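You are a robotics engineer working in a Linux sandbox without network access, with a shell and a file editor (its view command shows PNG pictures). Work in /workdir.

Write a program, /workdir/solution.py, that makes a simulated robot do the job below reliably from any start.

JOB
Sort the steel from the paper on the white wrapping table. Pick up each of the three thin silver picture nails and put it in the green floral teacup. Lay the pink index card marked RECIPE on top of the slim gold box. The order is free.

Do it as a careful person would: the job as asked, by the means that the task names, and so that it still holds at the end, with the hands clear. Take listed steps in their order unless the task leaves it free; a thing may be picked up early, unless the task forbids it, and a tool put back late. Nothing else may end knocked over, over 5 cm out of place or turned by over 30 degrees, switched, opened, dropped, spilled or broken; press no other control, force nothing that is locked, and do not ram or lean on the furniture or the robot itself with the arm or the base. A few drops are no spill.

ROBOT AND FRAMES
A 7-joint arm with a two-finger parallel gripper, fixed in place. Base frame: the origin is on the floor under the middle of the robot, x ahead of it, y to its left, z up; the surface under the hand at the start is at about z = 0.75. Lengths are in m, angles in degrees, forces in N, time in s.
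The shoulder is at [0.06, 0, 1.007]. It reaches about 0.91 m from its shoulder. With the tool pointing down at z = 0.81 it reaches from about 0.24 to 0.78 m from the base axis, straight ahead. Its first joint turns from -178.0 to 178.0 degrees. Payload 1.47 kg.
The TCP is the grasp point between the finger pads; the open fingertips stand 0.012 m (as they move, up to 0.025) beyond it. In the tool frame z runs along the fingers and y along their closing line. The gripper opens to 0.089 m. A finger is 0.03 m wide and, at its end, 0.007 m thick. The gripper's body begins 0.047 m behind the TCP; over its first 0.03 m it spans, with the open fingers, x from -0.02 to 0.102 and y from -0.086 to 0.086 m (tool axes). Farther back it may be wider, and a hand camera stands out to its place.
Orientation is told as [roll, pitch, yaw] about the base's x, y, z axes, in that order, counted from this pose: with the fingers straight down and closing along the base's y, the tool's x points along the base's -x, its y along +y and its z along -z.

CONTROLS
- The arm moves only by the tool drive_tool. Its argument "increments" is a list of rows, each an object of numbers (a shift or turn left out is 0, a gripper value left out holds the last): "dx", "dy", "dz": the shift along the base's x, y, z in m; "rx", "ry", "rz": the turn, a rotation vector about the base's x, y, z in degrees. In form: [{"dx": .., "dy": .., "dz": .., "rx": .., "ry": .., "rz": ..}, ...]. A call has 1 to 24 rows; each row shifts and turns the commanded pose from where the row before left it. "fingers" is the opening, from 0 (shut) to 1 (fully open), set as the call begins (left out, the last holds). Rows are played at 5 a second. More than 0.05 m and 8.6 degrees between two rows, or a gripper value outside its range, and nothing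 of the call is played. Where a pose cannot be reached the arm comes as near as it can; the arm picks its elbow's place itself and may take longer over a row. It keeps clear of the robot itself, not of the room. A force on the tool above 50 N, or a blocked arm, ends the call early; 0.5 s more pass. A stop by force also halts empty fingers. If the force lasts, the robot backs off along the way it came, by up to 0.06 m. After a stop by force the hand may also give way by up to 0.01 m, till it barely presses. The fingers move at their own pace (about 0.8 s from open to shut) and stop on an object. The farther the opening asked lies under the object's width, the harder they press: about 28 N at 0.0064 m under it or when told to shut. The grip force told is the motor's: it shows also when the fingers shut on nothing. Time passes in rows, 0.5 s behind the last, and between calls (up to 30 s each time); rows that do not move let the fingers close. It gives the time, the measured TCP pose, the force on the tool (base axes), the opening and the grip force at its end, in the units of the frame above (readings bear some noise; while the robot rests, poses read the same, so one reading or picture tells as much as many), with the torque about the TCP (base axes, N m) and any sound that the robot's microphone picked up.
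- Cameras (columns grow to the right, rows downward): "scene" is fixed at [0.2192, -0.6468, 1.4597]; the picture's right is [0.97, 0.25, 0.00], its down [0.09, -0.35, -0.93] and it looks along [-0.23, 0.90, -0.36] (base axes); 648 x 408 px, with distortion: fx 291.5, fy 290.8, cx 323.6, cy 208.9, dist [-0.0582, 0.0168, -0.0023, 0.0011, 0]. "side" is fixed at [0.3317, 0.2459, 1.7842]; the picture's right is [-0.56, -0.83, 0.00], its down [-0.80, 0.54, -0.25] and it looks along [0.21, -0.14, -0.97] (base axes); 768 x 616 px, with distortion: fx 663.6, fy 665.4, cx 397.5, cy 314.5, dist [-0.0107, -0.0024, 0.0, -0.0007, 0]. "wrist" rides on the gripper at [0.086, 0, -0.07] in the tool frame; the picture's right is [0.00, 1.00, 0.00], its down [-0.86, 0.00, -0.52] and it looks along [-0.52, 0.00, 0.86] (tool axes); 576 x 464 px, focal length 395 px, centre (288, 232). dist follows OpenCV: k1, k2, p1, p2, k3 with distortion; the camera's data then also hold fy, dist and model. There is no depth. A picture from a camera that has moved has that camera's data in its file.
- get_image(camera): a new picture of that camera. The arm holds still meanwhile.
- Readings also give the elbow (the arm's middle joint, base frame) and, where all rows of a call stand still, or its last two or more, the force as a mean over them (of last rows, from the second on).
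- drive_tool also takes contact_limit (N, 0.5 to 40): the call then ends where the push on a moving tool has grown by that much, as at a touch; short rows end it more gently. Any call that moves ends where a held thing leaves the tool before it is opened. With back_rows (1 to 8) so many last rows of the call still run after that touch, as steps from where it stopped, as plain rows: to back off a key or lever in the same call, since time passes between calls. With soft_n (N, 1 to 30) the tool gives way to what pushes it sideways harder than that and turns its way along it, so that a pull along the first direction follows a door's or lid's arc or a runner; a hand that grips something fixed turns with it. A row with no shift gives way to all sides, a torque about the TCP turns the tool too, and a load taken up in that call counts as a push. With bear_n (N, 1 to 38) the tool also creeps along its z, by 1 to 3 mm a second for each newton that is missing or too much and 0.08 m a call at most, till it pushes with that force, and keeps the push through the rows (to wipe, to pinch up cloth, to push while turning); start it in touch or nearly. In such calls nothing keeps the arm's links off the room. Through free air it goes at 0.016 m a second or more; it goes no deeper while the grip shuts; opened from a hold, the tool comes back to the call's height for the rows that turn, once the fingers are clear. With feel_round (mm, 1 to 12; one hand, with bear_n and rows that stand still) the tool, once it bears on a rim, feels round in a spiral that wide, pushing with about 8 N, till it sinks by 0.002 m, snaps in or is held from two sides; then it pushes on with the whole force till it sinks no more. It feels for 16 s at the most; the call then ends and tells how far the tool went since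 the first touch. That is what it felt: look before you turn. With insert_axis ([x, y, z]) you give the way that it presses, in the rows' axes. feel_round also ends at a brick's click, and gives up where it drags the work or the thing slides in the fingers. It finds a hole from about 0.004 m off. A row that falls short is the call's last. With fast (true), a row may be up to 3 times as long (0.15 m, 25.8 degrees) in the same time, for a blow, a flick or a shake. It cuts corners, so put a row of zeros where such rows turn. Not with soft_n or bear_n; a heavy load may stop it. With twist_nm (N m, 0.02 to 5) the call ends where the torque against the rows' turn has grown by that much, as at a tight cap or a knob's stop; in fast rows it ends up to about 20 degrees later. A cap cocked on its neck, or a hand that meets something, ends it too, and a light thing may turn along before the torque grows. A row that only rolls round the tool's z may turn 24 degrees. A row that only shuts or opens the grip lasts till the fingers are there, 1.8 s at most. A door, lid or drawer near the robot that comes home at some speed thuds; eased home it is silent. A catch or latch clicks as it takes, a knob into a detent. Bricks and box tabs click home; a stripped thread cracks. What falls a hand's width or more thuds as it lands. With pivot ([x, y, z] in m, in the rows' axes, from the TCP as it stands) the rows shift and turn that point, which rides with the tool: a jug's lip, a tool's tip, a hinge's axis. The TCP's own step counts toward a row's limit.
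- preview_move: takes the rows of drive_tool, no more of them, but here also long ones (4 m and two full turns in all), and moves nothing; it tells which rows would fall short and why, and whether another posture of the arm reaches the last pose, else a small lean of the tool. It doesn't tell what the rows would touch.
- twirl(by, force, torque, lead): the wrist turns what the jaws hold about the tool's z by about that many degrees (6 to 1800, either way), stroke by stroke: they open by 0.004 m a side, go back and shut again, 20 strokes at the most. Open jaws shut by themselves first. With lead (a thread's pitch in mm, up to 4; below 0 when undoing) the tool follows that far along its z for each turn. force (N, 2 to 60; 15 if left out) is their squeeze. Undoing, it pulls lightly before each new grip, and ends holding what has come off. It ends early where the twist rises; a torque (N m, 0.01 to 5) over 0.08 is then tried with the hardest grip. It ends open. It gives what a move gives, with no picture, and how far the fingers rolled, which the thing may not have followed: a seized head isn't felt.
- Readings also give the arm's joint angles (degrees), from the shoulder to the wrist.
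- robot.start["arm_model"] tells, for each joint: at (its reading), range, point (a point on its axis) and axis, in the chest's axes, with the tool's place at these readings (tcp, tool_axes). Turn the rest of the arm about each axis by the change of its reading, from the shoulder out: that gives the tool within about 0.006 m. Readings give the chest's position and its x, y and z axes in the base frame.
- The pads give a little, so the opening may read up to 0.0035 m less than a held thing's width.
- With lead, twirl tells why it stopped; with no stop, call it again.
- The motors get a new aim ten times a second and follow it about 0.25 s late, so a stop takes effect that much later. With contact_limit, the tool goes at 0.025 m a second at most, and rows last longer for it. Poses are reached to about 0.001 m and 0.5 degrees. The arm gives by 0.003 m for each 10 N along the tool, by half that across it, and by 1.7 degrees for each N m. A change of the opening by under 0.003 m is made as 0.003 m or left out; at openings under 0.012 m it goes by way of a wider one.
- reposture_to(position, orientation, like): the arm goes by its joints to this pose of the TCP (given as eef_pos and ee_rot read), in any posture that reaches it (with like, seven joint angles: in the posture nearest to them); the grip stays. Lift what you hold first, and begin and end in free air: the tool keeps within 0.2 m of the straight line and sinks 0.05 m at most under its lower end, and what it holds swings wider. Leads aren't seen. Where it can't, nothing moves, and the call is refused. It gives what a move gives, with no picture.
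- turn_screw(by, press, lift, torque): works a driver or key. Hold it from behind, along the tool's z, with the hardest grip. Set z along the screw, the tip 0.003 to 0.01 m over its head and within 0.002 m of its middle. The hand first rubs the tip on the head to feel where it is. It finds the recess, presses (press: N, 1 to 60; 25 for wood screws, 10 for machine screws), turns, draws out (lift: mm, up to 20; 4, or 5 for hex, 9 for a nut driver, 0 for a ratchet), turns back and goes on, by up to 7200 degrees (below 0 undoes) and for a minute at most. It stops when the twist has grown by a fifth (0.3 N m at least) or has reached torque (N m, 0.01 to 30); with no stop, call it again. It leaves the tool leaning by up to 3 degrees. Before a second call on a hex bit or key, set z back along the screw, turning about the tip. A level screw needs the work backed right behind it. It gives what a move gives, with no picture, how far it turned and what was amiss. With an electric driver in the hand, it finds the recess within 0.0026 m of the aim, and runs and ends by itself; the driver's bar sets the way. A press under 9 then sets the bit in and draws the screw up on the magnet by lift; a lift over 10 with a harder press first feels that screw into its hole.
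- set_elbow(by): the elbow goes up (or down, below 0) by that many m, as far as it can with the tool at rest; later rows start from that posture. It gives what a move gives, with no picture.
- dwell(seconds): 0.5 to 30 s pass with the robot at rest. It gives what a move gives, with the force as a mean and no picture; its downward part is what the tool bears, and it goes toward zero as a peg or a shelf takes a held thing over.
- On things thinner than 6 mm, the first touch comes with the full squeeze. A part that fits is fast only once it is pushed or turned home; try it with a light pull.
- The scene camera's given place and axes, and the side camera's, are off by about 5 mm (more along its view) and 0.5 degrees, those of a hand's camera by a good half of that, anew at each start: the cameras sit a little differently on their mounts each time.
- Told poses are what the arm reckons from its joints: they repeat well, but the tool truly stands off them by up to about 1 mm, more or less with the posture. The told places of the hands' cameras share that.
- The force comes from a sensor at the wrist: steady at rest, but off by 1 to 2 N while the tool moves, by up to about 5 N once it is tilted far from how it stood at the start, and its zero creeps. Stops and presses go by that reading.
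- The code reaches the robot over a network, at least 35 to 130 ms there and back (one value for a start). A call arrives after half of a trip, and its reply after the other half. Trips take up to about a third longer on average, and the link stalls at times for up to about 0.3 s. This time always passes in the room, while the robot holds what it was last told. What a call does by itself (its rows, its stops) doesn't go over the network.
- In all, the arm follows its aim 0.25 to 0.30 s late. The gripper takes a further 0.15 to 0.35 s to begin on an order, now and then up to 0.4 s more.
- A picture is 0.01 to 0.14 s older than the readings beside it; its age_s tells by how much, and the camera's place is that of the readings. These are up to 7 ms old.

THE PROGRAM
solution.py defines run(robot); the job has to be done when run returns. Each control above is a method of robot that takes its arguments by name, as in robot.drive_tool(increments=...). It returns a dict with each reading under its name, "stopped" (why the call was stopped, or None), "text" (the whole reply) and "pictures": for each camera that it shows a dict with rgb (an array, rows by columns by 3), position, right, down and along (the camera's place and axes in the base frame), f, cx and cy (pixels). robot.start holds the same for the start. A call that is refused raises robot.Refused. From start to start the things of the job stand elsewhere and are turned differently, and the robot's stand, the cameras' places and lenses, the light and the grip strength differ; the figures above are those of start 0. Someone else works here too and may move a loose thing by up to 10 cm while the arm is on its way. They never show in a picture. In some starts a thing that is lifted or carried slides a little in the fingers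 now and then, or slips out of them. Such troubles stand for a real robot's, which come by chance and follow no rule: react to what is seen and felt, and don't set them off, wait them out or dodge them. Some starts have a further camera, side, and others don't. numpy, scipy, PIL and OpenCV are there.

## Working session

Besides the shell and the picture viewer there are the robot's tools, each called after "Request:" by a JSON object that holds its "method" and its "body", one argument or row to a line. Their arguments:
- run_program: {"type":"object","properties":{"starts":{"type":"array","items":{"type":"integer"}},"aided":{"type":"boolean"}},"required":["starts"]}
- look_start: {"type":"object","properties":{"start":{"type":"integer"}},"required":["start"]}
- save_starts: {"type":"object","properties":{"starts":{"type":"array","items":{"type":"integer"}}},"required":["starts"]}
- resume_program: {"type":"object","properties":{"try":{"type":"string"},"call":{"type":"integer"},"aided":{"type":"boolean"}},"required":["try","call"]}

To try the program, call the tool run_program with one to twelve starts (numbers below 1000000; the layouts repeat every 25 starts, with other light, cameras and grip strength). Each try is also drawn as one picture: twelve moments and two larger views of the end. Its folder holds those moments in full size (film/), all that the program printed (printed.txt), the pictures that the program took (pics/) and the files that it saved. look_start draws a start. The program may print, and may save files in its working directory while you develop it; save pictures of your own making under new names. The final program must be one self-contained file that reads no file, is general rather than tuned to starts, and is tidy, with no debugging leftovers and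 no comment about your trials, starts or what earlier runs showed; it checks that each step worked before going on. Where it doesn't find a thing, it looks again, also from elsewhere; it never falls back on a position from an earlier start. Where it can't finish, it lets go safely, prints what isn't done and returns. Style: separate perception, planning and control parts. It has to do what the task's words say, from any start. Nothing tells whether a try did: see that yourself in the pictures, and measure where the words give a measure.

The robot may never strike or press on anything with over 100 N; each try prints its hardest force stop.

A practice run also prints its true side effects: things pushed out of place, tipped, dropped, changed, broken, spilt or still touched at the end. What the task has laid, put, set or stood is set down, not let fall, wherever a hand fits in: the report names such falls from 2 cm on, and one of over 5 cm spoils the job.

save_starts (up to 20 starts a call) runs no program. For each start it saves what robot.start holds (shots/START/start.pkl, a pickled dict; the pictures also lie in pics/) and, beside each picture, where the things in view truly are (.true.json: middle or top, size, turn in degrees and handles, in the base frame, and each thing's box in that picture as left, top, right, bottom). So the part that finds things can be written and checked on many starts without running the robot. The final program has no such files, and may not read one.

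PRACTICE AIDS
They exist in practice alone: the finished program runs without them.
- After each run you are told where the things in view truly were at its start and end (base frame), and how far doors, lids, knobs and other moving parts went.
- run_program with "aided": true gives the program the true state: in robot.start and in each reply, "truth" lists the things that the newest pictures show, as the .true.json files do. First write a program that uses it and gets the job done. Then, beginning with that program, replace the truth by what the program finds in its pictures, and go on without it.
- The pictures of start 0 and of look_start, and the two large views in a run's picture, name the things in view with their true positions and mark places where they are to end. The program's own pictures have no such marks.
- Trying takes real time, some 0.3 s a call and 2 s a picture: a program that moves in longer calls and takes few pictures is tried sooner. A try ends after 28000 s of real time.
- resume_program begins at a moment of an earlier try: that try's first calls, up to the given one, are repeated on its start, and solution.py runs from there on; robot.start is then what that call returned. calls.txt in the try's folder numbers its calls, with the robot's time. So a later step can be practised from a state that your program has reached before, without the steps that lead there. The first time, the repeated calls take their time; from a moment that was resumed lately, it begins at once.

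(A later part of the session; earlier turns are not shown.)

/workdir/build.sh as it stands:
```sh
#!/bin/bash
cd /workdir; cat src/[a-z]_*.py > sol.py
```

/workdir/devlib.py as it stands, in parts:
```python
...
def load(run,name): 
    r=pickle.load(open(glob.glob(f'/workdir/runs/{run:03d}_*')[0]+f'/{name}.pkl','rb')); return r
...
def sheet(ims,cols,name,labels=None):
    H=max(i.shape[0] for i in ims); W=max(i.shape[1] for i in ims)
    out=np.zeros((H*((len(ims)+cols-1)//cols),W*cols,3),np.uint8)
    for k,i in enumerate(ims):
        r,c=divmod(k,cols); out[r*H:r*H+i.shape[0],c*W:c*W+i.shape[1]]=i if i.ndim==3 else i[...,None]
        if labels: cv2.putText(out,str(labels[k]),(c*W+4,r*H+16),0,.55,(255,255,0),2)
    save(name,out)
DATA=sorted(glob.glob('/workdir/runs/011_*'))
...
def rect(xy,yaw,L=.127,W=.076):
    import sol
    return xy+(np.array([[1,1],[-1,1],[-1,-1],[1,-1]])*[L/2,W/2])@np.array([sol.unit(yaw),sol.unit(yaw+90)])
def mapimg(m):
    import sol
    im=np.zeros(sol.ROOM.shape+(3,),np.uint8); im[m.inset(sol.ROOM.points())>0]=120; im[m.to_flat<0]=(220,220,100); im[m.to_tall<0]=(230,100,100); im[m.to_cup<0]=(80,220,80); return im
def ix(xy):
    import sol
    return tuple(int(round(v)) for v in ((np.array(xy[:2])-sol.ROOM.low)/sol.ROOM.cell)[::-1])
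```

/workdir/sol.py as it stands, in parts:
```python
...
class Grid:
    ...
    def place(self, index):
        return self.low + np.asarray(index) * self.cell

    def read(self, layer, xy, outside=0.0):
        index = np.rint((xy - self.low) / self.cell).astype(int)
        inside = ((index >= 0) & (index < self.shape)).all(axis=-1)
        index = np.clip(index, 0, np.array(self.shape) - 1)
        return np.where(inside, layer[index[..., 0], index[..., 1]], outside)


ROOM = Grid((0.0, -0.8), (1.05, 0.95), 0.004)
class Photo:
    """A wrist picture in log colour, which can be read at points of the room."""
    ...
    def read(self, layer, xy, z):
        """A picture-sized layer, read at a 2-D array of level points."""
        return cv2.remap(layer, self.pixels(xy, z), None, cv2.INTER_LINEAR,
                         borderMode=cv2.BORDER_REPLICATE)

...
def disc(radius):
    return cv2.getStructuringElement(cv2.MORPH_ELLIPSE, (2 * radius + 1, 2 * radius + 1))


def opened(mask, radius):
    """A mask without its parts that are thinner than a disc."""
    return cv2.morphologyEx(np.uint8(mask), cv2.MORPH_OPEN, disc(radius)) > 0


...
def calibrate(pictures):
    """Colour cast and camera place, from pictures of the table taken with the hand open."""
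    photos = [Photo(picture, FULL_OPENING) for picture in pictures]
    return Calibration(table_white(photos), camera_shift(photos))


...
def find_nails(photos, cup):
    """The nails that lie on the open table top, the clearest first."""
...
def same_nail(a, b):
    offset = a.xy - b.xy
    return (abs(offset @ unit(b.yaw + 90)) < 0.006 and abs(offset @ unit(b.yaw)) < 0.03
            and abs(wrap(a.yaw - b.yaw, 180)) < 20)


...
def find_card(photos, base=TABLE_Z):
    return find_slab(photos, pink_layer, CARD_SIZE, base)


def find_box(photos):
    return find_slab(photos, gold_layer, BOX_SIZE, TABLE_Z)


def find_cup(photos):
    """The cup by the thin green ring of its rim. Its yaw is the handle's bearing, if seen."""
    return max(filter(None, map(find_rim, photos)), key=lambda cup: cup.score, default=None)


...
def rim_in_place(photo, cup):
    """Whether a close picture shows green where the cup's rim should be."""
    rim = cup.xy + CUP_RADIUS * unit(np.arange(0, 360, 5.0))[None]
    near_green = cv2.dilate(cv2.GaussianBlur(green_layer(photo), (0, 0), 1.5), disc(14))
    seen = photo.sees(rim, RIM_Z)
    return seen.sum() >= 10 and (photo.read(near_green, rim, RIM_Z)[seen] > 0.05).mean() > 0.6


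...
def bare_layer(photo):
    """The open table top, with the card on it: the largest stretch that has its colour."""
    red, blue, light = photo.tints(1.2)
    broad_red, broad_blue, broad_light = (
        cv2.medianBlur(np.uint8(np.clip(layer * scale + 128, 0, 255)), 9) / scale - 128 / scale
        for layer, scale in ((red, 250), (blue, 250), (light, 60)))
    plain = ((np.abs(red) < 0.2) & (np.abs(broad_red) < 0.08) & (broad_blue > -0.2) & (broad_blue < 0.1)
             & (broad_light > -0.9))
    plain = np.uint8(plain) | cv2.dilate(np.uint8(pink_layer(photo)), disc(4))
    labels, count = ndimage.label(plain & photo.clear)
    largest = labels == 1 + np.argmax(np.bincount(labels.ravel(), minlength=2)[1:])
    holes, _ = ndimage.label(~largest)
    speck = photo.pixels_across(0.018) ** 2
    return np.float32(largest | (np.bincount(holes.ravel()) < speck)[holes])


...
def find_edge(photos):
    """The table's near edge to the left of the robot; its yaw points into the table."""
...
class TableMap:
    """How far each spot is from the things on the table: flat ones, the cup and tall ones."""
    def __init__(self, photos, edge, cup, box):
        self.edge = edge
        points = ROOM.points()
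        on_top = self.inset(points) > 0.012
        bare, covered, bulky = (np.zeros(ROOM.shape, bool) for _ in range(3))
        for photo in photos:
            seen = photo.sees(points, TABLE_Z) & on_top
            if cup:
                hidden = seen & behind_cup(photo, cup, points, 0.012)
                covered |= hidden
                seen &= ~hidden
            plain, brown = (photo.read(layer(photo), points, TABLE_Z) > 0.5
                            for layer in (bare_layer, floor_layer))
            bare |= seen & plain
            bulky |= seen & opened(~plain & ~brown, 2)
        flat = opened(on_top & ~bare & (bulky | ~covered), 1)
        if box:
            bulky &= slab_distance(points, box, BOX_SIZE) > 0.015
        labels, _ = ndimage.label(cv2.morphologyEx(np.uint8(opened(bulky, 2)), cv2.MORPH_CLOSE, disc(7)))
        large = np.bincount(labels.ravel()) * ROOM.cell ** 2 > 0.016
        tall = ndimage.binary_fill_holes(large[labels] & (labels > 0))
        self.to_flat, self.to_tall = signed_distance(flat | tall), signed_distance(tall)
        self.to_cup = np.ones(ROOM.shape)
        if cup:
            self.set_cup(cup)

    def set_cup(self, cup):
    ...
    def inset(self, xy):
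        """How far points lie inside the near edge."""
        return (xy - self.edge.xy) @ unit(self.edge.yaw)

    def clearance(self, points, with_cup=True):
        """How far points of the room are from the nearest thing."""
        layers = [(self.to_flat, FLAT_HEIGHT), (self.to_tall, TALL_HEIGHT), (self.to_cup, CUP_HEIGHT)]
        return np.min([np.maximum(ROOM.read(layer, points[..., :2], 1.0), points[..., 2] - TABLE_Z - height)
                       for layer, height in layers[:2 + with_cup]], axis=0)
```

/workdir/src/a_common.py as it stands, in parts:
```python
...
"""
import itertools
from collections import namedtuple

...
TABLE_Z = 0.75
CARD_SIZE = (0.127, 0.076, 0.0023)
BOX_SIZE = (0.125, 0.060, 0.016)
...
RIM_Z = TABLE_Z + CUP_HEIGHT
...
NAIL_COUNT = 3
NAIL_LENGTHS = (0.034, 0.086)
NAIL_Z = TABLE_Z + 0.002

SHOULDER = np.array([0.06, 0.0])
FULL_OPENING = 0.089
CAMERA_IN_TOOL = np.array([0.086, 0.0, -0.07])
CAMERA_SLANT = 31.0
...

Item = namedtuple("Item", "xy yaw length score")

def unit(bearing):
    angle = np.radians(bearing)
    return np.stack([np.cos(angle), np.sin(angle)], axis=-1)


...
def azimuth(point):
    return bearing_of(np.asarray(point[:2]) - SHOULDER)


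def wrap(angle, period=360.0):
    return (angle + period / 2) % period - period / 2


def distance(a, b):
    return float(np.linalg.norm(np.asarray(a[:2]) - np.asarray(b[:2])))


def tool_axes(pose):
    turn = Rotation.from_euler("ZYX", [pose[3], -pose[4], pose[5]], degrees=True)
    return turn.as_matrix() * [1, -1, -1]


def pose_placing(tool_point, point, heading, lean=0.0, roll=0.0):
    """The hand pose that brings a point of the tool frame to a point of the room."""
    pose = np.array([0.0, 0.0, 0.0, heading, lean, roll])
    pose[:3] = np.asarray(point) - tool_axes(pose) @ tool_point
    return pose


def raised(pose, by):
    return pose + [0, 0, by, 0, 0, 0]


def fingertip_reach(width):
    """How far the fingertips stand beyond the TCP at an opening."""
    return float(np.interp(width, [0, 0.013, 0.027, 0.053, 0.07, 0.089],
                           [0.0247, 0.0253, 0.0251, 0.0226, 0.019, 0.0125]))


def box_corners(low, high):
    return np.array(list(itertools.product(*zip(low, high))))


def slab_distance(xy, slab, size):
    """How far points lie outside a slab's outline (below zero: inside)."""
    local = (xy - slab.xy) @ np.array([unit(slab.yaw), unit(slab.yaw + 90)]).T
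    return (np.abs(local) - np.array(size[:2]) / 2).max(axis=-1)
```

View /workdir/view/a.png

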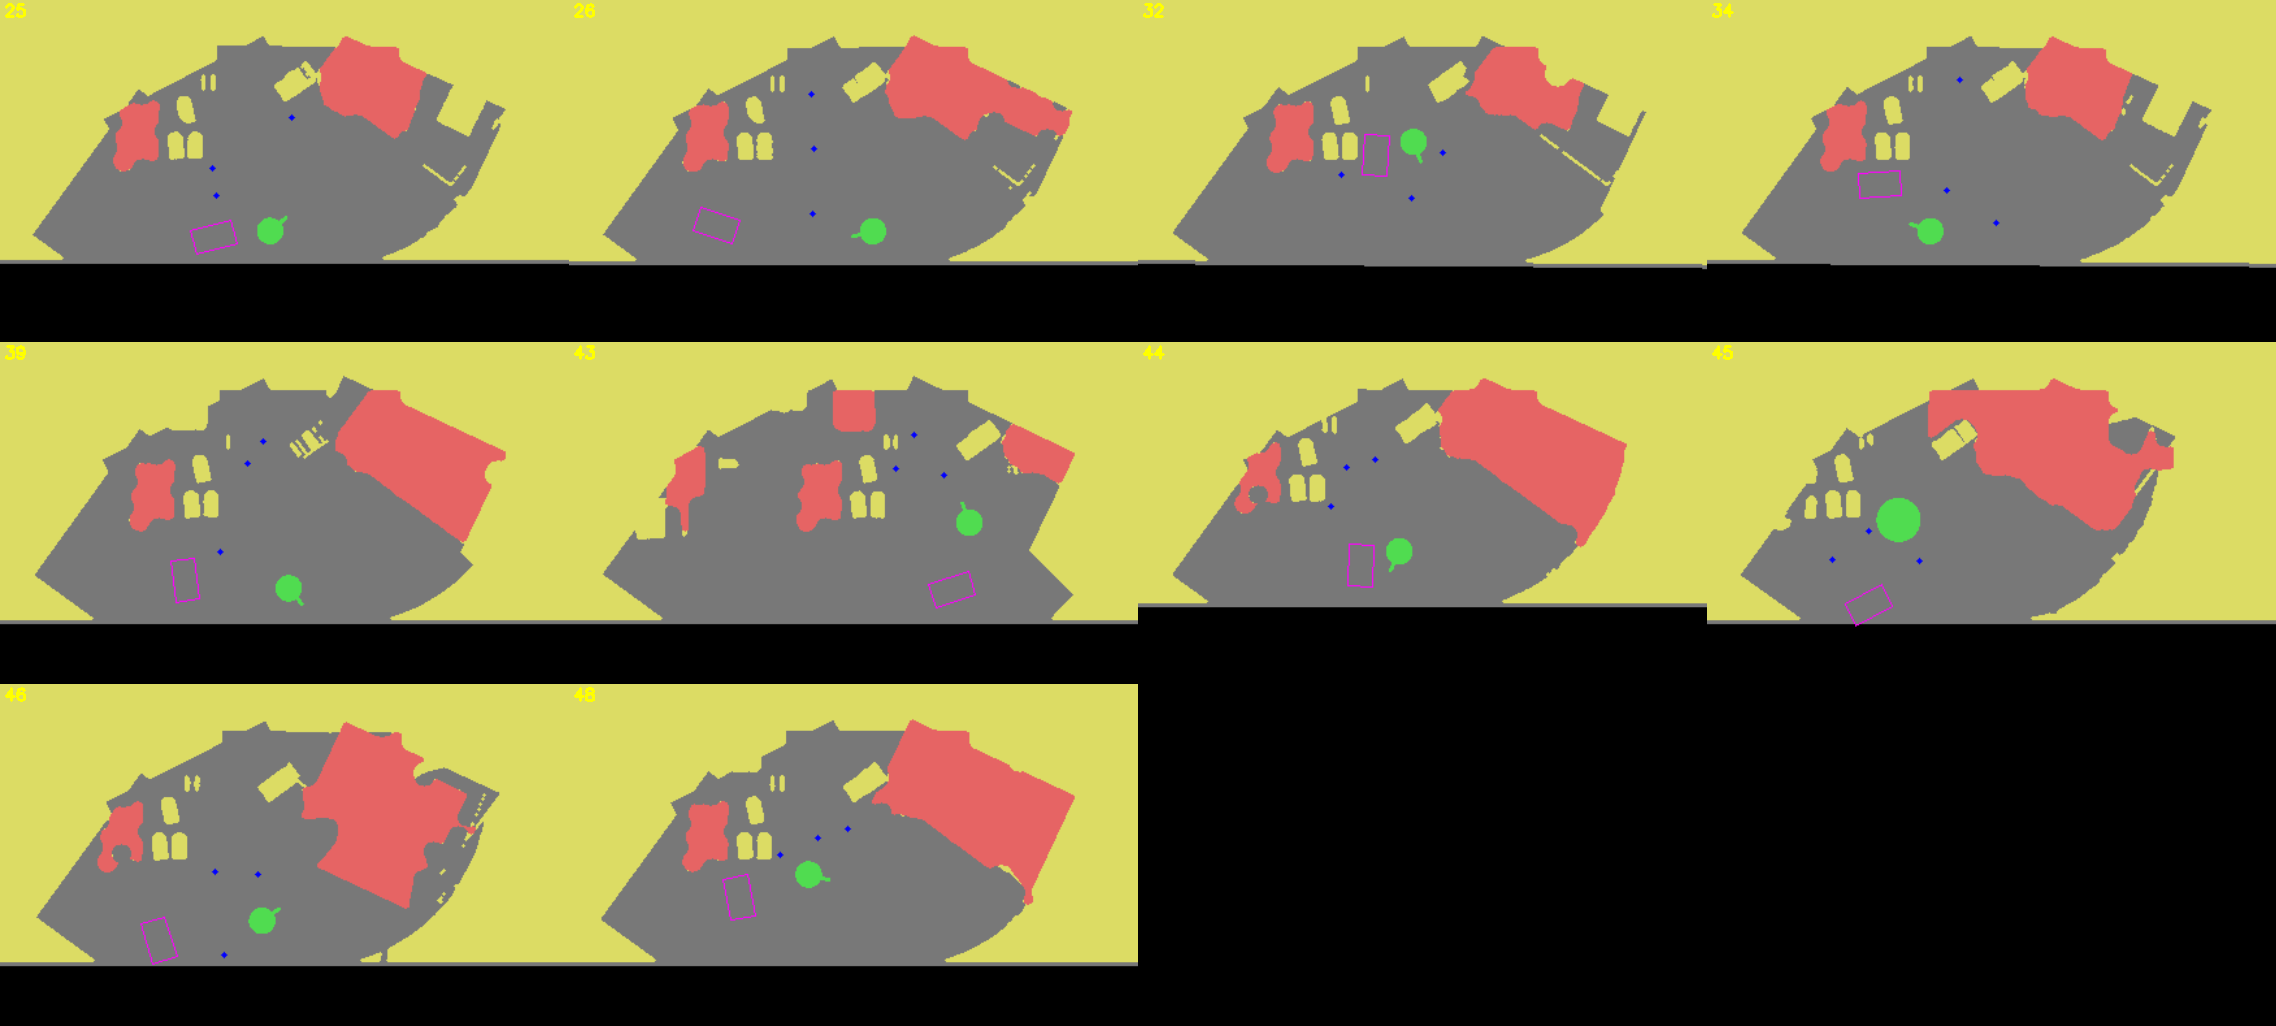

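```bash
cd /workdir && python - <<'E'
s=open('src/e_table.py').read()
s=s.replace('''    labels, count = ndimage.label(plain & photo.clear)
    largest = labels == 1 + np.argmax(np.bincount(labels.ravel(), minlength=2)[1:])
    holes, _ = ndimage.label(~largest)
''','''    labels, _ = ndimage.label(plain & photo.clear)
    nearness = np.indices(labels.shape)[0].ravel() ** 2.0
    stretch = labels == 1 + np.argmax(np.bincount(labels.ravel(), nearness, minlength=2)[1:])
    holes, _ = ndimage.label(~stretch)
''').replace("np.float32(largest |","np.float32(stretch |").replace("the largest stretch that has its colour","the main stretch that has its colour")
s=s.replace('''        labels, _ = ndimage.label(cv2.morphologyEx(np.uint8(opened(bulky, 2)), cv2.MORPH_CLOSE, disc(7)))
        large = np.bincount(labels.ravel()) * ROOM.cell ** 2 > 0.016
        tall = ndimage.binary_fill_holes(large[labels] & (labels > 0))
''','''        labels, _ = ndimage.label(cv2.morphologyEx(np.uint8(opened(bulky, 2)), cv2.MORPH_CLOSE, disc(6)))
        tall = ndimage.binary_fill_holes(np.isin(labels, labels[opened(bulky, 10)]) & (labels > 0))
''')
open('src/e_table.py','w').write(s)
E
cat > src/f_plan.py <<'E'


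# ======================================================================================
# Planning
# ======================================================================================

Grasp = namedtuple("Grasp", "pose opening middle")
Stroke = namedtuple("Stroke", "bearing setback curvature length")


def wrist_span(pose):
    """The distance from the shoulder to the wrist that a pose asks of the arm."""
    along = tool_axes(pose)[:, 2]
    offset = pose[:3] - WRIST_LENGTH * along - [*SHOULDER, SHOULDER_Z]
    return float(np.hypot(offset @ along, np.linalg.norm(np.cross(offset, along)) - WRIST_OFFSET))


def in_reach(pose):
    return WRIST_SPANS[0] < wrist_span(pose) < WRIST_SPANS[1] and abs(wrist_turn(pose)) < 155


def wrist_turn(pose):
    return wrap(pose[3] - azimuth(pose))


def drawn_into_reach(pose):
    """The pose, shifted toward or away from the shoulder as far as the arm needs."""
    outward = np.r_[unit(azimuth(pose)), 0, 0, 0, 0]
    for _ in range(60):
        span = wrist_span(pose)
        if WRIST_SPANS[0] <= span <= WRIST_SPANS[1]:
            break
        pose = pose + outward * (0.004 if span < WRIST_SPANS[0] else -0.004)
    return pose


def hand_hull(opening):
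    """Points on the hand's hull in the tool frame; the first sixteen are on the fingers."""
    inner = opening * FULL_OPENING / 2
    tip = fingertip_reach(2 * inner)
    rings = [(-0.009, 0.009, inner + 0.007, tip), (-0.015, 0.015, inner + 0.012, tip - 0.025),
             (-0.012, 0.012, inner + 0.026, -0.03), (-0.02, 0.02, max(0.05, inner + 0.042), -0.052),
             (0.07, 0.11, 0.018, -0.052), (0.07, 0.11, 0.018, -0.098), (-0.057, 0.037, 0.05, -0.1),
             (-0.045, 0.045, 0.045, -0.17), (-0.045, 0.045, 0.045, -0.25)]
    return np.array([(x, y, z) for low, high, half, z in rings
                     for x, y in itertools.product((low, (low + high) / 2, high), (-half, 0, half))
                     if y or x in (low, high)])


def in_room(pose, tool_points):
    return pose[:3] + tool_points @ tool_axes(pose).T


def crowding(table, pose, opening, with_cup=True):
    """A cost for how near the fingers and the rest of the hand come to other things."""
    room = table.clearance(in_room(pose, hand_hull(opening)), with_cup)
    return 70 * np.clip(0.008 - room[:16].min(), 0, 0.03) + 30 * np.clip(0.02 - room[16:].min(), 0, 0.06)


def ranked(options):
    return [option for _, option in sorted(options, key=lambda pair: pair[0])]


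def sweep(start, goal, step, turn=7.5):
    """Evenly spaced poses after a start up to a goal, on an arc about the shoulder."""
    ends = [np.r_[distance(pose, SHOULDER), azimuth(pose), pose[2], wrist_turn(pose), pose[4:]]
            for pose in (start, goal)]
    for count in itertools.count(1):
        polar = np.linspace(*ends, count + 1)
        poses = np.c_[SHOULDER + polar[:, :1] * unit(polar[:, 1]), polar[:, 2],
                      polar[:, 1] + polar[:, 3], polar[:, 4:]]
        rows = increments(poses)
        if np.linalg.norm(rows[:, :3], axis=1).max() < step and np.linalg.norm(rows[:, 3:], axis=1).max() < turn:
            return list(poses[1:])


def increments(poses):
    """Shifts and rotation vectors from each pose to the next."""
    poses = np.asarray(poses)
    turns = Rotation.from_euler("ZYX", poses[:, 3:] * [1, -1, 1], degrees=True)
    return np.c_[np.diff(poses[:, :3], axis=0), (turns[1:] * turns[:-1].inv()).as_rotvec(degrees=True)]


def route(start, goal, table, hull, step):
    """Up, across and down again, as low as the things on the table allow."""
    def cruising(pose, height):
        return drawn_into_reach(raised(pose, max(0.0, TABLE_Z + height - in_room(pose, hull)[:, 2].min())))

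    for height in (0.085, 0.11, 0.14, 0.18):
        up, over = cruising(start, height), cruising(goal, height)
        across = [cruising(pose, height) for pose in sweep(up, over, step)]
        if table is None or min(table.clearance(in_room(pose, hull)).min() for pose in across) > 0.02:
            break
    corners = [start, up, *across, goal]
    return [pose for a, b in zip(corners, corners[1:]) if np.abs(increments([a, b])).max() > 1e-4
            for pose in sweep(a, b, step * 1.1, 8.2)]


def view_pose(xy, height):
    """The hand pose from which the camera sees a spot from above, clear of the fingers."""
    heading = azimuth(xy)
    lean = np.interp(distance(xy, SHOULDER), [0.24, 0.4], [6, CAMERA_SLANT])
    spot = xy + unit(heading) * height * np.tan(np.radians(max(CAMERA_SLANT - lean - 7, -4)))
    return drawn_into_reach(pose_placing(CAMERA_IN_TOOL, [*spot, TABLE_Z + height], heading, lean))


def survey_poses(round_number):
    """Views that together cover the table within reach; each round they lie a little elsewhere."""
    turn, height = ((0, 0.38), (-10, 0.36), (10, 0.34))[round_number % 3]
    rings = ((0.35, (65, 28, -8, -45)), (0.62, (-27, 0, 27, 54)))
    return [drawn_into_reach(pose_placing(CAMERA_IN_TOOL, [*(SHOULDER + radius * unit(bearing + turn)),
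                                                           TABLE_Z + height], bearing + turn, CAMERA_SLANT))
            for radius, bearings in rings for bearing in bearings]


def nail_grasps(nail, table):
    """Ways to pinch a nail, the best first. A long nail is taken toward one end."""
    options = []
    for end, skew, lean, opening in itertools.product(
            (0, 180), (0, -15, 15, -30, 30), (0, 10, -10, 20, -20, 30), (0.28, 0.19)):
        heading = nail.yaw + end + skew
        offset = 0.0 if nail.length < LONG_NAIL else -0.019 if lean > 0 else 0.019
        spot = nail.xy + offset * unit(nail.yaw + end)
        low_corner = [-0.008 * np.sign(lean), 0, fingertip_reach(opening * FULL_OPENING)]
        pose = pose_placing(low_corner, [*spot, TABLE_Z], heading, lean)
        if in_reach(pose) and in_reach(raised(pose, 0.03)):
            middle = (np.r_[spot - offset * unit(heading), NAIL_Z] - pose[:3]) @ tool_axes(pose)
            cost = (crowding(table, pose, opening) + (skew / 30) ** 2 + abs(skew) / 60 + abs(lean) / 35
                    + 0.5 * (wrist_turn(pose) / 150) ** 2 + (0.15 + abs(skew) / 30) * (opening < 0.25))
            options.append((cost, Grasp(pose, opening, middle)))
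    return ranked(options)


def nail_releases(nail, grasp, cup, table):
    """Poses that hold a nail low in the cup, the best first. A long nail goes in aslant."""
    if nail.length < LONG_NAIL:
        lean, shift, height = np.clip(grasp.pose[4], -10, 10), 0.0, 0.021
    else:
        free_end = np.sign(grasp.middle[0])
        lean, shift, height = grasp.pose[4] - 45 * free_end, -0.006 * free_end, 0.041
    options = []
    for turn in range(-150, 151, 30):
        heading = azimuth(cup.xy) + turn
        pose = pose_placing(grasp.middle, [*(cup.xy + shift * unit(heading)), TABLE_Z + height], heading, lean)
        if in_reach(pose) and in_reach(raised(pose, 0.06)):
            cramped = max(0.0, 0.3 - wrist_span(pose))
            options.append((crowding(table, pose, 0.17, False) + 0.4 * (turn / 150) ** 2 + 8 * cramped, pose))
    return ranked(options)


def arc(xy, bearing, curvature, length):
    """Where an arc ends, and its bearing there."""
    turn = curvature * length
    chord = length * np.sinc(turn / (2 * np.pi))
    return xy + chord[..., None] * unit(bearing + np.degrees(turn) / 2), bearing + np.degrees(turn)


def docked(xy, yaw, table, slack=0.0):
    """Whether a card juts end first over the near edge, where a level hand has room for it."""
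    return ((np.abs(table.inset(xy) - DOCK_INSET) < 0.0032 + 0.004 * slack)
            & (np.abs(wrap(yaw - table.edge.yaw, 180)) < 6 + 7 * slack)
            & (np.abs(xy[..., 1] - np.mean(DOCK_SPAN)) < np.ptp(DOCK_SPAN) / 2 + 0.02 * slack))


def room_for_card(xy, bearing, half_length, half_width, table):
    """How near the outline of a card, turned to a bearing, comes to other things."""
    outline = np.array([(a, b) for a in (-1, -0.5, 0, 0.5, 1) for b in (-1, -0.5, 0, 0.5, 1)
                        if max(abs(a), abs(b)) == 1]) * [half_length, half_width]
    ahead, left = np.float32(unit(bearing)), np.float32(unit(bearing + 90))
    to_things = np.minimum(table.to_flat, table.to_cup)
    return np.min([ROOM.read(to_things, xy + a * ahead + b * left) for a, b in outline], axis=0)


def room_for_pusher(xy, bearing, table):
    """How near two fingertips that push along a bearing come to other things or their limits."""
    left = unit(bearing + 90)
    radius = np.linalg.norm(xy - SHOULDER, axis=-1)
    rooms = [ROOM.read(table.to_tall, xy) - 0.045, radius - 0.235, 0.71 - radius]
    for side in (-1, 1):
        rooms += [ROOM.read(table.to_flat, xy + side * 0.025 * left) - 0.01,
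                  ROOM.read(table.to_cup, xy + side * 0.033 * left) - 0.018,
                  table.inset(xy + side * 0.025 * left) - 0.016]
    return np.min(rooms, axis=0)


def plan_stroke(card, table):
    """The first of the pushes that bring the card to its dock, found by a beam search."""
    curvatures = np.array([0.0, -2, 2, -4.5, 4.5, -7, 7])[:, None]
    lengths = np.arange(1, 51) * 0.006
    least_room = min(0.004, room_for_card(card.xy, card.yaw, *np.array(CARD_SIZE[:2]) / 2, table) - 0.005)
    least_inset = min(0.055, table.inset(card.xy) - 0.003)
    beam = np.array([[*card.xy, card.yaw, 0.0, np.nan, 0, 0, 0]])
    best = None
    for _ in range(8):
        reached = []
        for side in range(4):
            setback, half_width = (np.array(CARD_SIZE[:2]) / 2)[::-1 if side % 2 else 1]
            start, bearing = beam[:, None, None, :2], beam[:, None, None, 2] + 90 * side
            xy, ahead = arc(start, bearing, curvatures, lengths)
            card_room = room_for_card(xy, ahead, setback, half_width, table)
            hand_room = np.minimum(
                room_for_pusher(xy - (setback + PUSH_FACE) * unit(ahead), ahead, table),
                room_for_pusher(start - (setback + PUSH_FACE + PUSH_GAP) * unit(bearing), bearing, table))
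            outward = unit(ahead) @ unit(table.edge.yaw) < -0.9
            possible = ((card_room > least_room) & (hand_room > 0) & (np.abs(curvatures * lengths) < 1.6)
                        & (table.inset(xy) > np.where(outward, min(DOCK_INSET - 0.004, least_inset), least_inset)))
            tightness = np.maximum(0.02 - card_room, 0) + np.maximum(0.012 - hand_room, 0)
            cost = (beam[:, None, None, 3] + 1 + lengths * (1.5 + 0.15 * np.abs(curvatures))
                    + 3 * np.cumsum(tightness, axis=-1))
            state, bend, step = np.nonzero(np.logical_and.accumulate(possible, axis=-1))
            stroke = np.c_[bearing[state, 0, 0], np.full(len(state), setback), curvatures[bend, 0], lengths[step]]
            first = np.where(np.isnan(beam[state, 4:5]), stroke, beam[state, 4:])
            reached.append(np.c_[xy[state, bend, step], ahead[state, bend, step] - 90 * side,
                                 cost[state, bend, step], first])
        reached = np.vstack(reached)
        done = reached[docked(reached[:, :2], reached[:, 2], table)]
        if len(done):
            done[:, 3] += np.abs(wrap(done[:, 2] - table.edge.yaw, 180)) / 60
            best = min([*done] if best is None else [best, *done], key=lambda row: row[3])
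        beam = most_promising(reached if best is None else reached[reached[:, 3] + 1 < best[3]], table)
        if not len(beam):
            break
    return None if best is None else Stroke(*best[4:])


def most_promising(states, table):
    """The cheapest state in each cell of place and turn, cut to those nearest the dock."""
    aside = np.maximum(np.abs(states[:, 1] - np.mean(DOCK_SPAN)) - np.ptp(DOCK_SPAN) / 2, 0)
    askew = np.abs(wrap(states[:, 2] - table.edge.yaw, 180)) / 90
    states = states[np.argsort(states[:, 3] + 7 * aside + 0.8 * askew + 2 * table.inset(states[:, :2]))]
    cells = np.floor(np.c_[states[:, :2] / 0.03, states[:, 2] % 180 / 15]) @ [1e4, 1e2, 1]
    return states[np.sort(np.unique(cells, return_index=True)[1])[:250]]


def push_paths(card, stroke, table):
    """The hand's poses along a stroke, fingertips on the table, either way round; the best first."""
    count = int(np.ceil(stroke.length / 0.012))
    xy, bearings = arc(card.xy, stroke.bearing, stroke.curvature, np.linspace(0, stroke.length, count + 1))
    xy = xy - (stroke.setback + PUSH_FACE) * unit(bearings)
    xy, bearings = np.vstack([xy[0] - PUSH_GAP * unit(bearings[0]), xy]), np.r_[bearings[0], bearings]
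    height = TABLE_Z + fingertip_reach(PUSH_OPENING * FULL_OPENING)
    options = []
    for flip in (0, 180):
        path = [np.r_[point, height, bearing + flip, 0, 0] for point, bearing in zip(xy, bearings)]
        twist = max(abs(wrist_turn(pose)) for pose in path)
        if twist < 165:
            options.append((twist / 150 + max(crowding(table, pose, PUSH_OPENING) for pose in path), path))
    return ranked(options)


def level_pose(tool_point, point, bearing, pitch=0.0):
    """A hand that points along a bearing, pitched down, with its fingers one above the other."""
    return pose_placing(tool_point, point, bearing + 90, 0.0, pitch - 90)


def card_grasp(card, table):
    """The level grasp of a docked card, with the fingertips just short of the table's edge."""
    bearing = table.edge.yaw + wrap(card.yaw - table.edge.yaw, 180)
    slant = np.radians(bearing - table.edge.yaw)
    beyond_tips = (table.inset(card.xy) + 0.008 + 0.009 * abs(np.sin(slant))) / np.cos(slant)
    middle = np.array([0, 0, fingertip_reach(CARD_OPENING * FULL_OPENING) + beyond_tips])
    return Grasp(level_pose(middle, [*card.xy, TABLE_Z + CARD_SIZE[2] / 2], bearing), CARD_OPENING, middle)


def card_releases(middle, box, table):
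    """Poses that hold the card aslant with its far end on the box, the best first."""
    height = TABLE_Z + BOX_SIZE[2] + 0.002 + CARD_SIZE[0] / 2 * np.sin(np.radians(CARD_PITCH))
    options = []
    for turn in range(0, 360, 15):
        bearing = box.yaw + turn
        pose = level_pose(middle, [*(box.xy - 0.002 * unit(bearing)), height], bearing, CARD_PITCH)
        withdrawn = shifted(pose, -0.04 * unit(bearing))
        if all(map(in_reach, (pose, raised(pose, 0.04), withdrawn))):
            across = abs(wrap(turn, 180)) / 90
            inward = abs(wrap(bearing - azimuth(box.xy))) / 180
            crowded = crowding(table, pose, 1.0) + crowding(table, withdrawn, 1.0)
            options.append((crowded + 1.2 * across + inward ** 2, pose))
    return ranked(options)
E
cat > src/g_control.py <<'E'


# ======================================================================================
# Control
# ======================================================================================

class Setback(Exception):
    """A step did not work; the job looks again and tries anew."""


class Arm:
    """The robot's controls, in terms of hand poses."""

    def __init__(self, robot):
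        self.robot, self.reading = robot, robot.start
        self.opening = self.width / FULL_OPENING
        self.load = None

    @property
    def width(self):
        return self.reading["gripper_width"]

    @property
    def pose(self):
        turn = Rotation.from_euler("xyz", self.reading["ee_rot"], degrees=True) * HALF_TURN
        heading, dip, roll = turn.as_euler("ZYX", degrees=True)
        return np.r_[self.reading["eef_pos"], heading, -dip, roll]

    def picture(self):
        return self.robot.get_image(camera="wrist")["pictures"]["wrist"]

    def face_outward(self):
        """Take up, on the spot, the posture from which the wrist can turn far both ways."""
        bearing = azimuth(self.pose)
        self.reading = self.robot.reposture_to(
            position=list(self.reading["eef_pos"]), orientation=[0.0, 0.0, wrap(bearing + 180)],
            like=[bearing, 0, 0, 90, 0, 90, 0])

    def rows(self, poses):
        return [dict(zip(("dx", "dy", "dz", "rx", "ry", "rz"), map(float, row)))
                for row in increments([self.pose, *poses])]

    def can_follow(self, poses):
        spaced = poses[::-1][::len(poses) // MAX_ROWS + 1][::-1]
        try:
            return "fall short" not in self.robot.preview_move(increments=self.rows(spaced))["text"]
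        except self.robot.Refused:
            return False

    def follow(self, poses, **options):
        """Drive through poses; tells whether something stopped the hand on the way."""
        rows = self.rows(poses)
        for first in range(0, len(rows), MAX_ROWS):
            self.reading = self.robot.drive_tool(increments=rows[first:first + MAX_ROWS], **options)
            self.check_load()
            if self.reading["stopped"]:
                return True
        return False

    def move(self, goal, step=0.04):
        if self.follow(sweep(self.pose, goal, step)):
            raise Setback("the hand was stopped")

    def travel(self, goal, table, opening=None):
        """Go to a pose over the things on the table, setting empty fingers on the way."""
        options = {}
        if opening is not None and opening != self.opening:
            self.move(drawn_into_reach(raised(self.pose, max(0.0, RIM_Z + 0.04 - self.pose[2]))))
            self.opening = options["fingers"] = opening
        for _ in range(3):
            path = self.route_to(goal, table)
            if path and self.follow(path, **options):
                raise Setback("the hand was stopped")
            miss = increments([self.pose, goal])[0]
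            if np.linalg.norm(miss[:3]) < 0.005 and np.linalg.norm(miss[3:]) < 3:
                return
        raise Setback("a pose is out of reach")

    def route_to(self, goal, table):
        hull = hand_hull(self.opening)
        if self.load is None:
            return route(self.pose, goal, table, hull, 0.044)
        return route(self.pose, goal, table, np.vstack([hull, self.load]), 0.03)

    def feel_to(self, goal, limit=3.0):
        """Creep toward a pose; tells whether the hand touched something first."""
        return self.follow(sweep(self.pose, goal, 0.0052), contact_limit=limit)

    def grip(self, opening):
        self.opening = opening
        self.reading = self.robot.drive_tool(increments=[{"dx": 0.0}], fingers=opening)

    def pinch(self, thickness, outline):
        """Shut the fingers on a thing of a known thickness, whose outline then rides along."""
        opening = self.opening
        self.grip(0.0)
        if not 0.5 * thickness < self.width < thickness + 0.003:
            self.grip(opening)
            raise Setback("the fingers did not get hold of it")
        self.load = outline

    def release(self, *openings):
        self.check_load()
        self.load = None
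        for opening in openings:
            self.grip(opening)

    def check_load(self):
        if self.load is not None and self.width < 0.001:
            self.load = None
            raise Setback("it slipped out of the fingers")
E
cat > src/h_job.py <<'E'


# ======================================================================================
# The job
# ======================================================================================

class Job:
    """Looks, plans and acts, and keeps what is known of the table."""

    def __init__(self, robot):
        self.arm = Arm(robot)
        self.failures = (Setback, robot.Refused)
        self.calibration = self.table = self.edge = self.cup = self.box = self.card = None
        self.loose_nails, self.nails_in_cup, self.card_on_box = [], 0, False
        self.surveys = 0

    # ---- looking ----

    def photo(self):
        return Photo(self.arm.picture(), self.arm.width, self.calibration)

    def look_at(self, xy, height=0.27):
        self.arm.travel(view_pose(xy, height), self.table, 1.0 if self.arm.load is None else None)
        return self.photo()

    def survey(self):
        """Look over the whole table and renew all that is known of it."""
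        shots = []
        for pose in survey_poses(self.surveys):
            self.arm.travel(pose, self.table, 1.0 if self.arm.load is None else None)
            shots.append((self.arm.picture(), self.arm.width))
        self.surveys += 1
        self.calibration = self.calibration or calibrate([picture for picture, _ in shots])
        photos = [Photo(*shot, self.calibration) for shot in shots]
        self.edge = find_edge(photos) or self.edge
        self.cup, self.box, self.card = find_cup(photos), find_box(photos), find_card(photos)
        self.loose_nails = find_nails(photos, self.cup)
        if self.edge:
            self.table = TableMap(photos, self.edge, self.cup, self.box)

    def look_for(self, name, find):
        """Find a thing anew from right above: where it was, else around there, else anywhere."""
        for _ in range(3):
            if getattr(self, name) is None or self.table is None:
                self.survey()
                continue
            spot = getattr(self, name).xy
            for height in (0.27, 0.38, 0.27):
                photo = self.look_at(spot, height)
                thing = find([photo])
                if thing and distance(thing.xy, spot) < 0.04:
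                    setattr(self, name, thing)
                    return photo
                spot = thing.xy if thing else spot
            setattr(self, name, None)
        raise Setback(f"the {name} is not to be found")

    def look_for_cup(self):
        photo = self.look_for("cup", find_cup)
        self.table.set_cup(self.cup)
        return photo

    def look_for_nail(self, nail):
        for height in (0.27, 0.33, 0.24):
            near = [other for other in find_nails([self.look_at(nail.xy, height)], self.cup)
                    if distance(other.xy, nail.xy) < 0.13 and abs(other.length - nail.length) < 0.02]
            if near:
                found = min(near, key=lambda other: distance(other.xy, nail.xy))
                if distance(found.xy, nail.xy) < 0.04:
                    return found
                nail = found
        raise Setback("a nail is no longer where it was")

    def first_in_reach(self, options, poses_of):
        """The first of some ranked options whose poses the robot itself says it can reach."""
        for option in options[:25]:
            first, *rest = poses_of(option)
            if self.arm.can_follow([*self.arm.route_to(first, self.table), *rest]):
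                return option
        raise Setback("no pose for it is in reach")

    def attempt(self, step, *arguments):
        """Run a step. If it fails, say why and get the hand empty and clear."""
        try:
            step(*arguments)
            return True
        except self.failures as failure:
            print("Setback:", failure)
            self.recover()
            return False

    def recover(self):
        for step in (self.rise, self.put_back, self.rise):
            with contextlib.suppress(*self.failures):
                step()

    def rise(self):
        pose = self.arm.pose
        if pose[2] < RIM_Z + 0.08 and not self.beside_table():
            self.arm.move(drawn_into_reach(raised(pose, RIM_Z + 0.08 - pose[2])), 0.02)

    def beside_table(self):
        return False

    def put_back(self):
        """Set whatever is still held down on a free spot of the table."""
        if self.arm.load is None:
            return
        held_level = self.arm.pose[5] < -45
        spot = free_spot(self.table, self.arm.pose)
        middle = self.arm.load.mean(axis=0)
        if held_level:
            pose = level_pose(middle, [*spot, TABLE_Z + 0.044], azimuth(spot) - 45, CARD_PITCH + 12)
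        else:
            pose = pose_placing(middle, [*spot, NAIL_Z], azimuth(spot))
        self.arm.travel(raised(pose, 0.03), self.table)
        self.arm.feel_to(pose)
        self.arm.release(*((0.3, 0.6, 1.0) if held_level else (0.2,)))
        if held_level:
            self.arm.move(shifted(pose, -0.05 * unit(pose[3] - 90)), 0.01)

    # ---- nails ----

    def sort_nails(self):
        for _ in range(5):
            if self.table and self.cup:
                for nail in sorted(self.loose_nails[:NAIL_COUNT + 1], key=lambda nail: nail.length):
                    any(self.attempt(self.move_nail, nail) for _ in range(2))
            self.attempt(self.survey)
            if not self.loose_nails and (self.nails_in_cup >= NAIL_COUNT or self.surveys > 3):
                return

    def move_nail(self, nail):
        nail = self.look_for_nail(nail)
        grasp = self.pick_nail(nail)
        self.lower_into_cup(nail, grasp)
        self.arm.release(0.17)
        self.arm.move(raised(self.arm.pose, 0.06), 0.015)
        photo = self.look_for_cup()
        if any(distance(other.xy, self.cup.xy) < 0.09 and not any(same_nail(other, known) for known in self.loose_nails)
               for other in find_nails([photo], self.cup)):
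            raise Setback("the nail came down beside the cup")
        self.nails_in_cup += 1

    def pick_nail(self, nail):
        grasp = self.first_in_reach(nail_grasps(nail, self.table),
                                    lambda grasp: [raised(grasp.pose, 0.03), grasp.pose])
        self.arm.travel(raised(grasp.pose, 0.03), self.table, grasp.opening)
        self.touch_table(grasp.pose)
        along = unit(grasp.pose[3]) @ tool_axes(grasp.pose)[:2]
        self.arm.pinch(NAIL_THICKNESS, grasp.middle + np.outer([-0.5, 0, 0.5], along) * nail.length)
        self.arm.move(raised(self.arm.pose, 0.03), 0.01)
        return grasp

    def touch_table(self, pose):
        """Lower the fingertips till they touch, and make sure that it is the table."""
        touched = self.arm.feel_to(raised(pose, -0.006))
        if not touched or self.arm.pose[2] > pose[2] + 0.0035:
            raise Setback("the fingers did not land on the bare table")

    def lower_into_cup(self, nail, grasp):
        for _ in range(4):
            self.look_for_cup()
            pose = self.first_in_reach(nail_releases(nail, grasp, self.cup, self.table),
                                       lambda pose: [raised(pose, 0.06), pose])
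            self.arm.travel(raised(pose, 0.06), self.table)
            if rim_in_place(self.photo(), self.cup):
                self.arm.feel_to(pose, 2.5)
                if self.arm.pose[2] < pose[2] + 0.012 and rim_in_place(self.photo(), self.cup):
                    return
                self.arm.move(raised(pose, 0.06), 0.015)
        raise Setback("the nail could not be lowered into the cup")

    # ---- card ----

    def lay_card(self):
        for _ in range(5):
            self.attempt(self.move_card)
            if self.card_on_box:
                return

    def move_card(self):
        if self.box is None:
            self.look_for("box", find_box)
        self.dock_card()
        grasp = self.take_card()
        self.lower_onto_box(grasp)
        self.check_card()

    def dock_card(self):
        """Push the card, stroke by stroke, till one end juts over the table's edge."""
        for _ in range(14):
            photo = self.look_for("card", find_card)
            if self.table.inset(self.card.xy) < 0.06:
                self.table.edge = find_edge([photo]) or self.edge
            if docked(self.card.xy, self.card.yaw, self.table, slack=1.0):
                return
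            stroke = plan_stroke(self.card, self.table)
            if stroke is None:
                self.survey()
                raise Setback("there is no way to push the card to the edge")
            self.push(stroke)
        raise Setback("the card did not get to the edge")

    def push(self, stroke):
        path = self.first_in_reach(push_paths(self.card, stroke, self.table),
                                   lambda path: [raised(path[0], 0.03), *path])
        self.arm.travel(raised(path[0], 0.03), self.table, PUSH_OPENING)
        self.touch_table(path[0])
        lift = self.arm.pose[2] + 0.0005 - path[0][2]
        blocked = self.arm.follow([raised(pose, lift) for pose in path], contact_limit=10)
        self.card = self.card._replace(xy=arc(self.card.xy, stroke.bearing, stroke.curvature,
                                              np.array(stroke.length))[0])
        back = -0.004 * unit(stroke.bearing + np.degrees(stroke.curvature * stroke.length))
        self.arm.move(raised(shifted(self.arm.pose, back), 0.004))
        if blocked:
            raise Setback("the push was blocked")

    def take_card(self):
        grasp = card_grasp(self.card, self.table)
        ahead = unit(grasp.pose[3] - 90)
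        before = shifted(grasp.pose, -0.05 * ahead)
        self.arm.travel(level_pose(np.zeros(3), raised(before, 0.11)[:3], before[3] - 90, 35), self.table,
                        grasp.opening)
        card = find_card([self.photo()])
        if card is None or distance(card.xy, self.card.xy) > 0.015:
            raise Setback("the card has moved")
        self.arm.move(raised(before, 0.07))
        self.arm.move(before, 0.02)
        try:
            self.arm.feel_to(grasp.pose)
            self.arm.pinch(CARD_SIZE[2], grasp.middle + box_corners(*np.outer(
                [-0.5, 0.5], [CARD_SIZE[1], CARD_SIZE[2], CARD_SIZE[0]])))
        except Setback:
            self.arm.move(before, 0.01)
            raise
        self.arm.move(raised(self.arm.pose, 0.04), 0.01)
        return grasp

    def lower_onto_box(self, grasp):
        for _ in range(4):
            pose = self.first_in_reach(card_releases(grasp.middle, self.box, self.table),
                                       lambda pose: [raised(pose, 0.04), pose])
            self.arm.travel(raised(pose, 0.04), self.table)
            box = find_box([self.photo()])
            if box is None:
                self.arm.travel(drawn_into_reach(raised(shifted(pose, -0.06 * unit(pose[3] - 90)), 0.16)), self.table)
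                box = find_box([self.photo()])
            if box is None:
                raise Setback("the box is not to be found")
            if distance(box.xy, self.box.xy) < 0.008:
                self.arm.feel_to(pose)
                self.arm.release(0.3, 0.6, 1.0)
                self.arm.move(shifted(self.arm.pose, -0.04 * unit(pose[3] - 90)), 0.01)
                self.card = self.card._replace(xy=self.box.xy)
                return
            self.box = box
        raise Setback("the box does not stay in place")

    def check_card(self):
        """The card has to lie over the box, and to look as large as it would at that height."""
        photo = self.look_for("card", find_card)
        card = find_card([photo], TABLE_Z + BOX_SIZE[2])
        self.card_on_box = bool(card and card.score > self.card.score
                                and slab_distance(card.xy, self.box, BOX_SIZE) < -0.005)
        if not self.card_on_box:
            self.survey()
            raise Setback("the card does not lie on the box")

    # ---- the whole ----

    def do(self):
        self.attempt(self.arm.face_outward)
        self.attempt(self.survey)
        self.sort_nails()
        self.lay_card()
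        self.recover()

    def report(self):
        missing = max(NAIL_COUNT - self.nails_in_cup, len(self.loose_nails))
        if missing:
            print(f"Not done: {missing} of the nails are not known to be in the cup.")
        if not self.card_on_box:
            print("Not done: the card does not lie on the gold box.")
        if self.card_on_box and not missing:
            print("Done: the nails are in the cup and the card lies on the gold box.")


def run(robot):
    job = Job(robot)
    job.do()
    job.report()
E
python - <<'E'
s=open('src/a_common.py').read()
s=s.replace("import itertools\n","import contextlib\nimport itertools\n")
s=s.replace("NAIL_Z = TABLE_Z + 0.002\n","NAIL_THICKNESS, LONG_NAIL = 0.004, 0.062\nNAIL_Z = TABLE_Z + NAIL_THICKNESS / 2\n")
s=s.replace("SHOULDER = np.array([0.06, 0.0])\n","""SHOULDER, SHOULDER_Z = np.array([0.06, 0.0]), 1.007
WRIST_LENGTH, WRIST_OFFSET, WRIST_SPANS = 0.247, 0.076, (0.15, 0.638)
HALF_TURN = Rotation.from_euler("z", 180, degrees=True)
MAX_ROWS = 24
""")
s=s.replace('''Item = namedtuple''','''PUSH_OPENING, PUSH_FACE, PUSH_GAP = 0.5, 0.009, 0.009
DOCK_INSET, DOCK_SPAN = 0.031, (0.41, 0.57)
CARD_OPENING, CARD_PITCH = 0.35, 28.0

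Item = namedtuple''')
s=s.replace('''def fingertip_reach''','''def shifted(pose, xy):
    return pose + [xy[0], xy[1], 0, 0, 0, 0]


def fingertip_reach''')
open('src/a_common.py','w').write(s)
s=open('src/f_plan.py').read()
s+='''

def free_spot(table, near):
    """A spot within easy reach that is far from all things and from the table's edge."""
    points = ROOM.points()
    room = np.min([table.to_flat, table.to_cup, table.inset(points), np.full(ROOM.shape, 0.15)], axis=0)
    awkward = np.abs(np.linalg.norm(points - SHOULDER, axis=-1) - 0.48)
    merit = room - np.maximum(awkward - 0.1, 0) - 0.05 * np.linalg.norm(points - near[:2], axis=-1)
    return ROOM.place(np.unravel_index(np.argmax(merit), merit.shape))
'''
open('src/f_plan.py','w').write(s)
E
./build.sh; python t_all.py >/dev/null
cat > t_plan.py <<'E'
from devlib import *
import sol,time
np.set_printoptions(linewidth=200,precision=3,suppress=True)
ims=[]
for w in pickle.load(open('view/worlds.pkl','rb')):
    m=w['map']; card=w['card']; im=mapimg(m); out=[]
    for k in range(10):
        cv2.polylines(im,[np.array([ix(q) for q in rect(card.xy,card.yaw)])],True,(255,0,255))
        if sol.docked(card.xy,card.yaw,m,1): break
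        t=time.time(); s=sol.plan_stroke(card,m); t=time.time()-t
        if s is None: out.append('NONE'); break
        P=sol.push_paths(card,s,m)
        cv2.polylines(im,[np.array([ix(q) for q in P[0]])],False,(0,0,255))
        xy,b=sol.arc(card.xy,s.bearing,s.curvature,np.array(s.length)); card=card._replace(xy=xy,yaw=card.yaw+b-s.bearing); out.append('%.0f k%.1f l%.3f %.1fs'%(s.bearing,s.curvature,s.length,t))
    print(w['name'],out,card.xy)
    for n in w['nails']:
        t=time.time(); g=sol.nail_grasps(n,m)[0]; r=sol.nail_releases(n,g,w['cup'],m)[0]
        print('    nail %.0f skew %.0f'%(n.length*1e3,sol.wrap(g.pose[3]-n.yaw,180)),'lean',g.pose[4],'op',g.opening,'turn %.0f'%sol.wrist_turn(g.pose),'crowd %.2f'%sol.crowding(m,g.pose,g.opening),'| rel turn %.0f lean %.0f span %.2f'%(sol.wrist_turn(r),r[4],sol.wrist_span(r)),'%.1fs'%(time.time()-t))
    g=sol.card_grasp(card,m); r=sol.card_releases(g.middle,w['box'],m)[0]; print('    card',g.pose,g.middle,r,sol.crowding(m,r,1))
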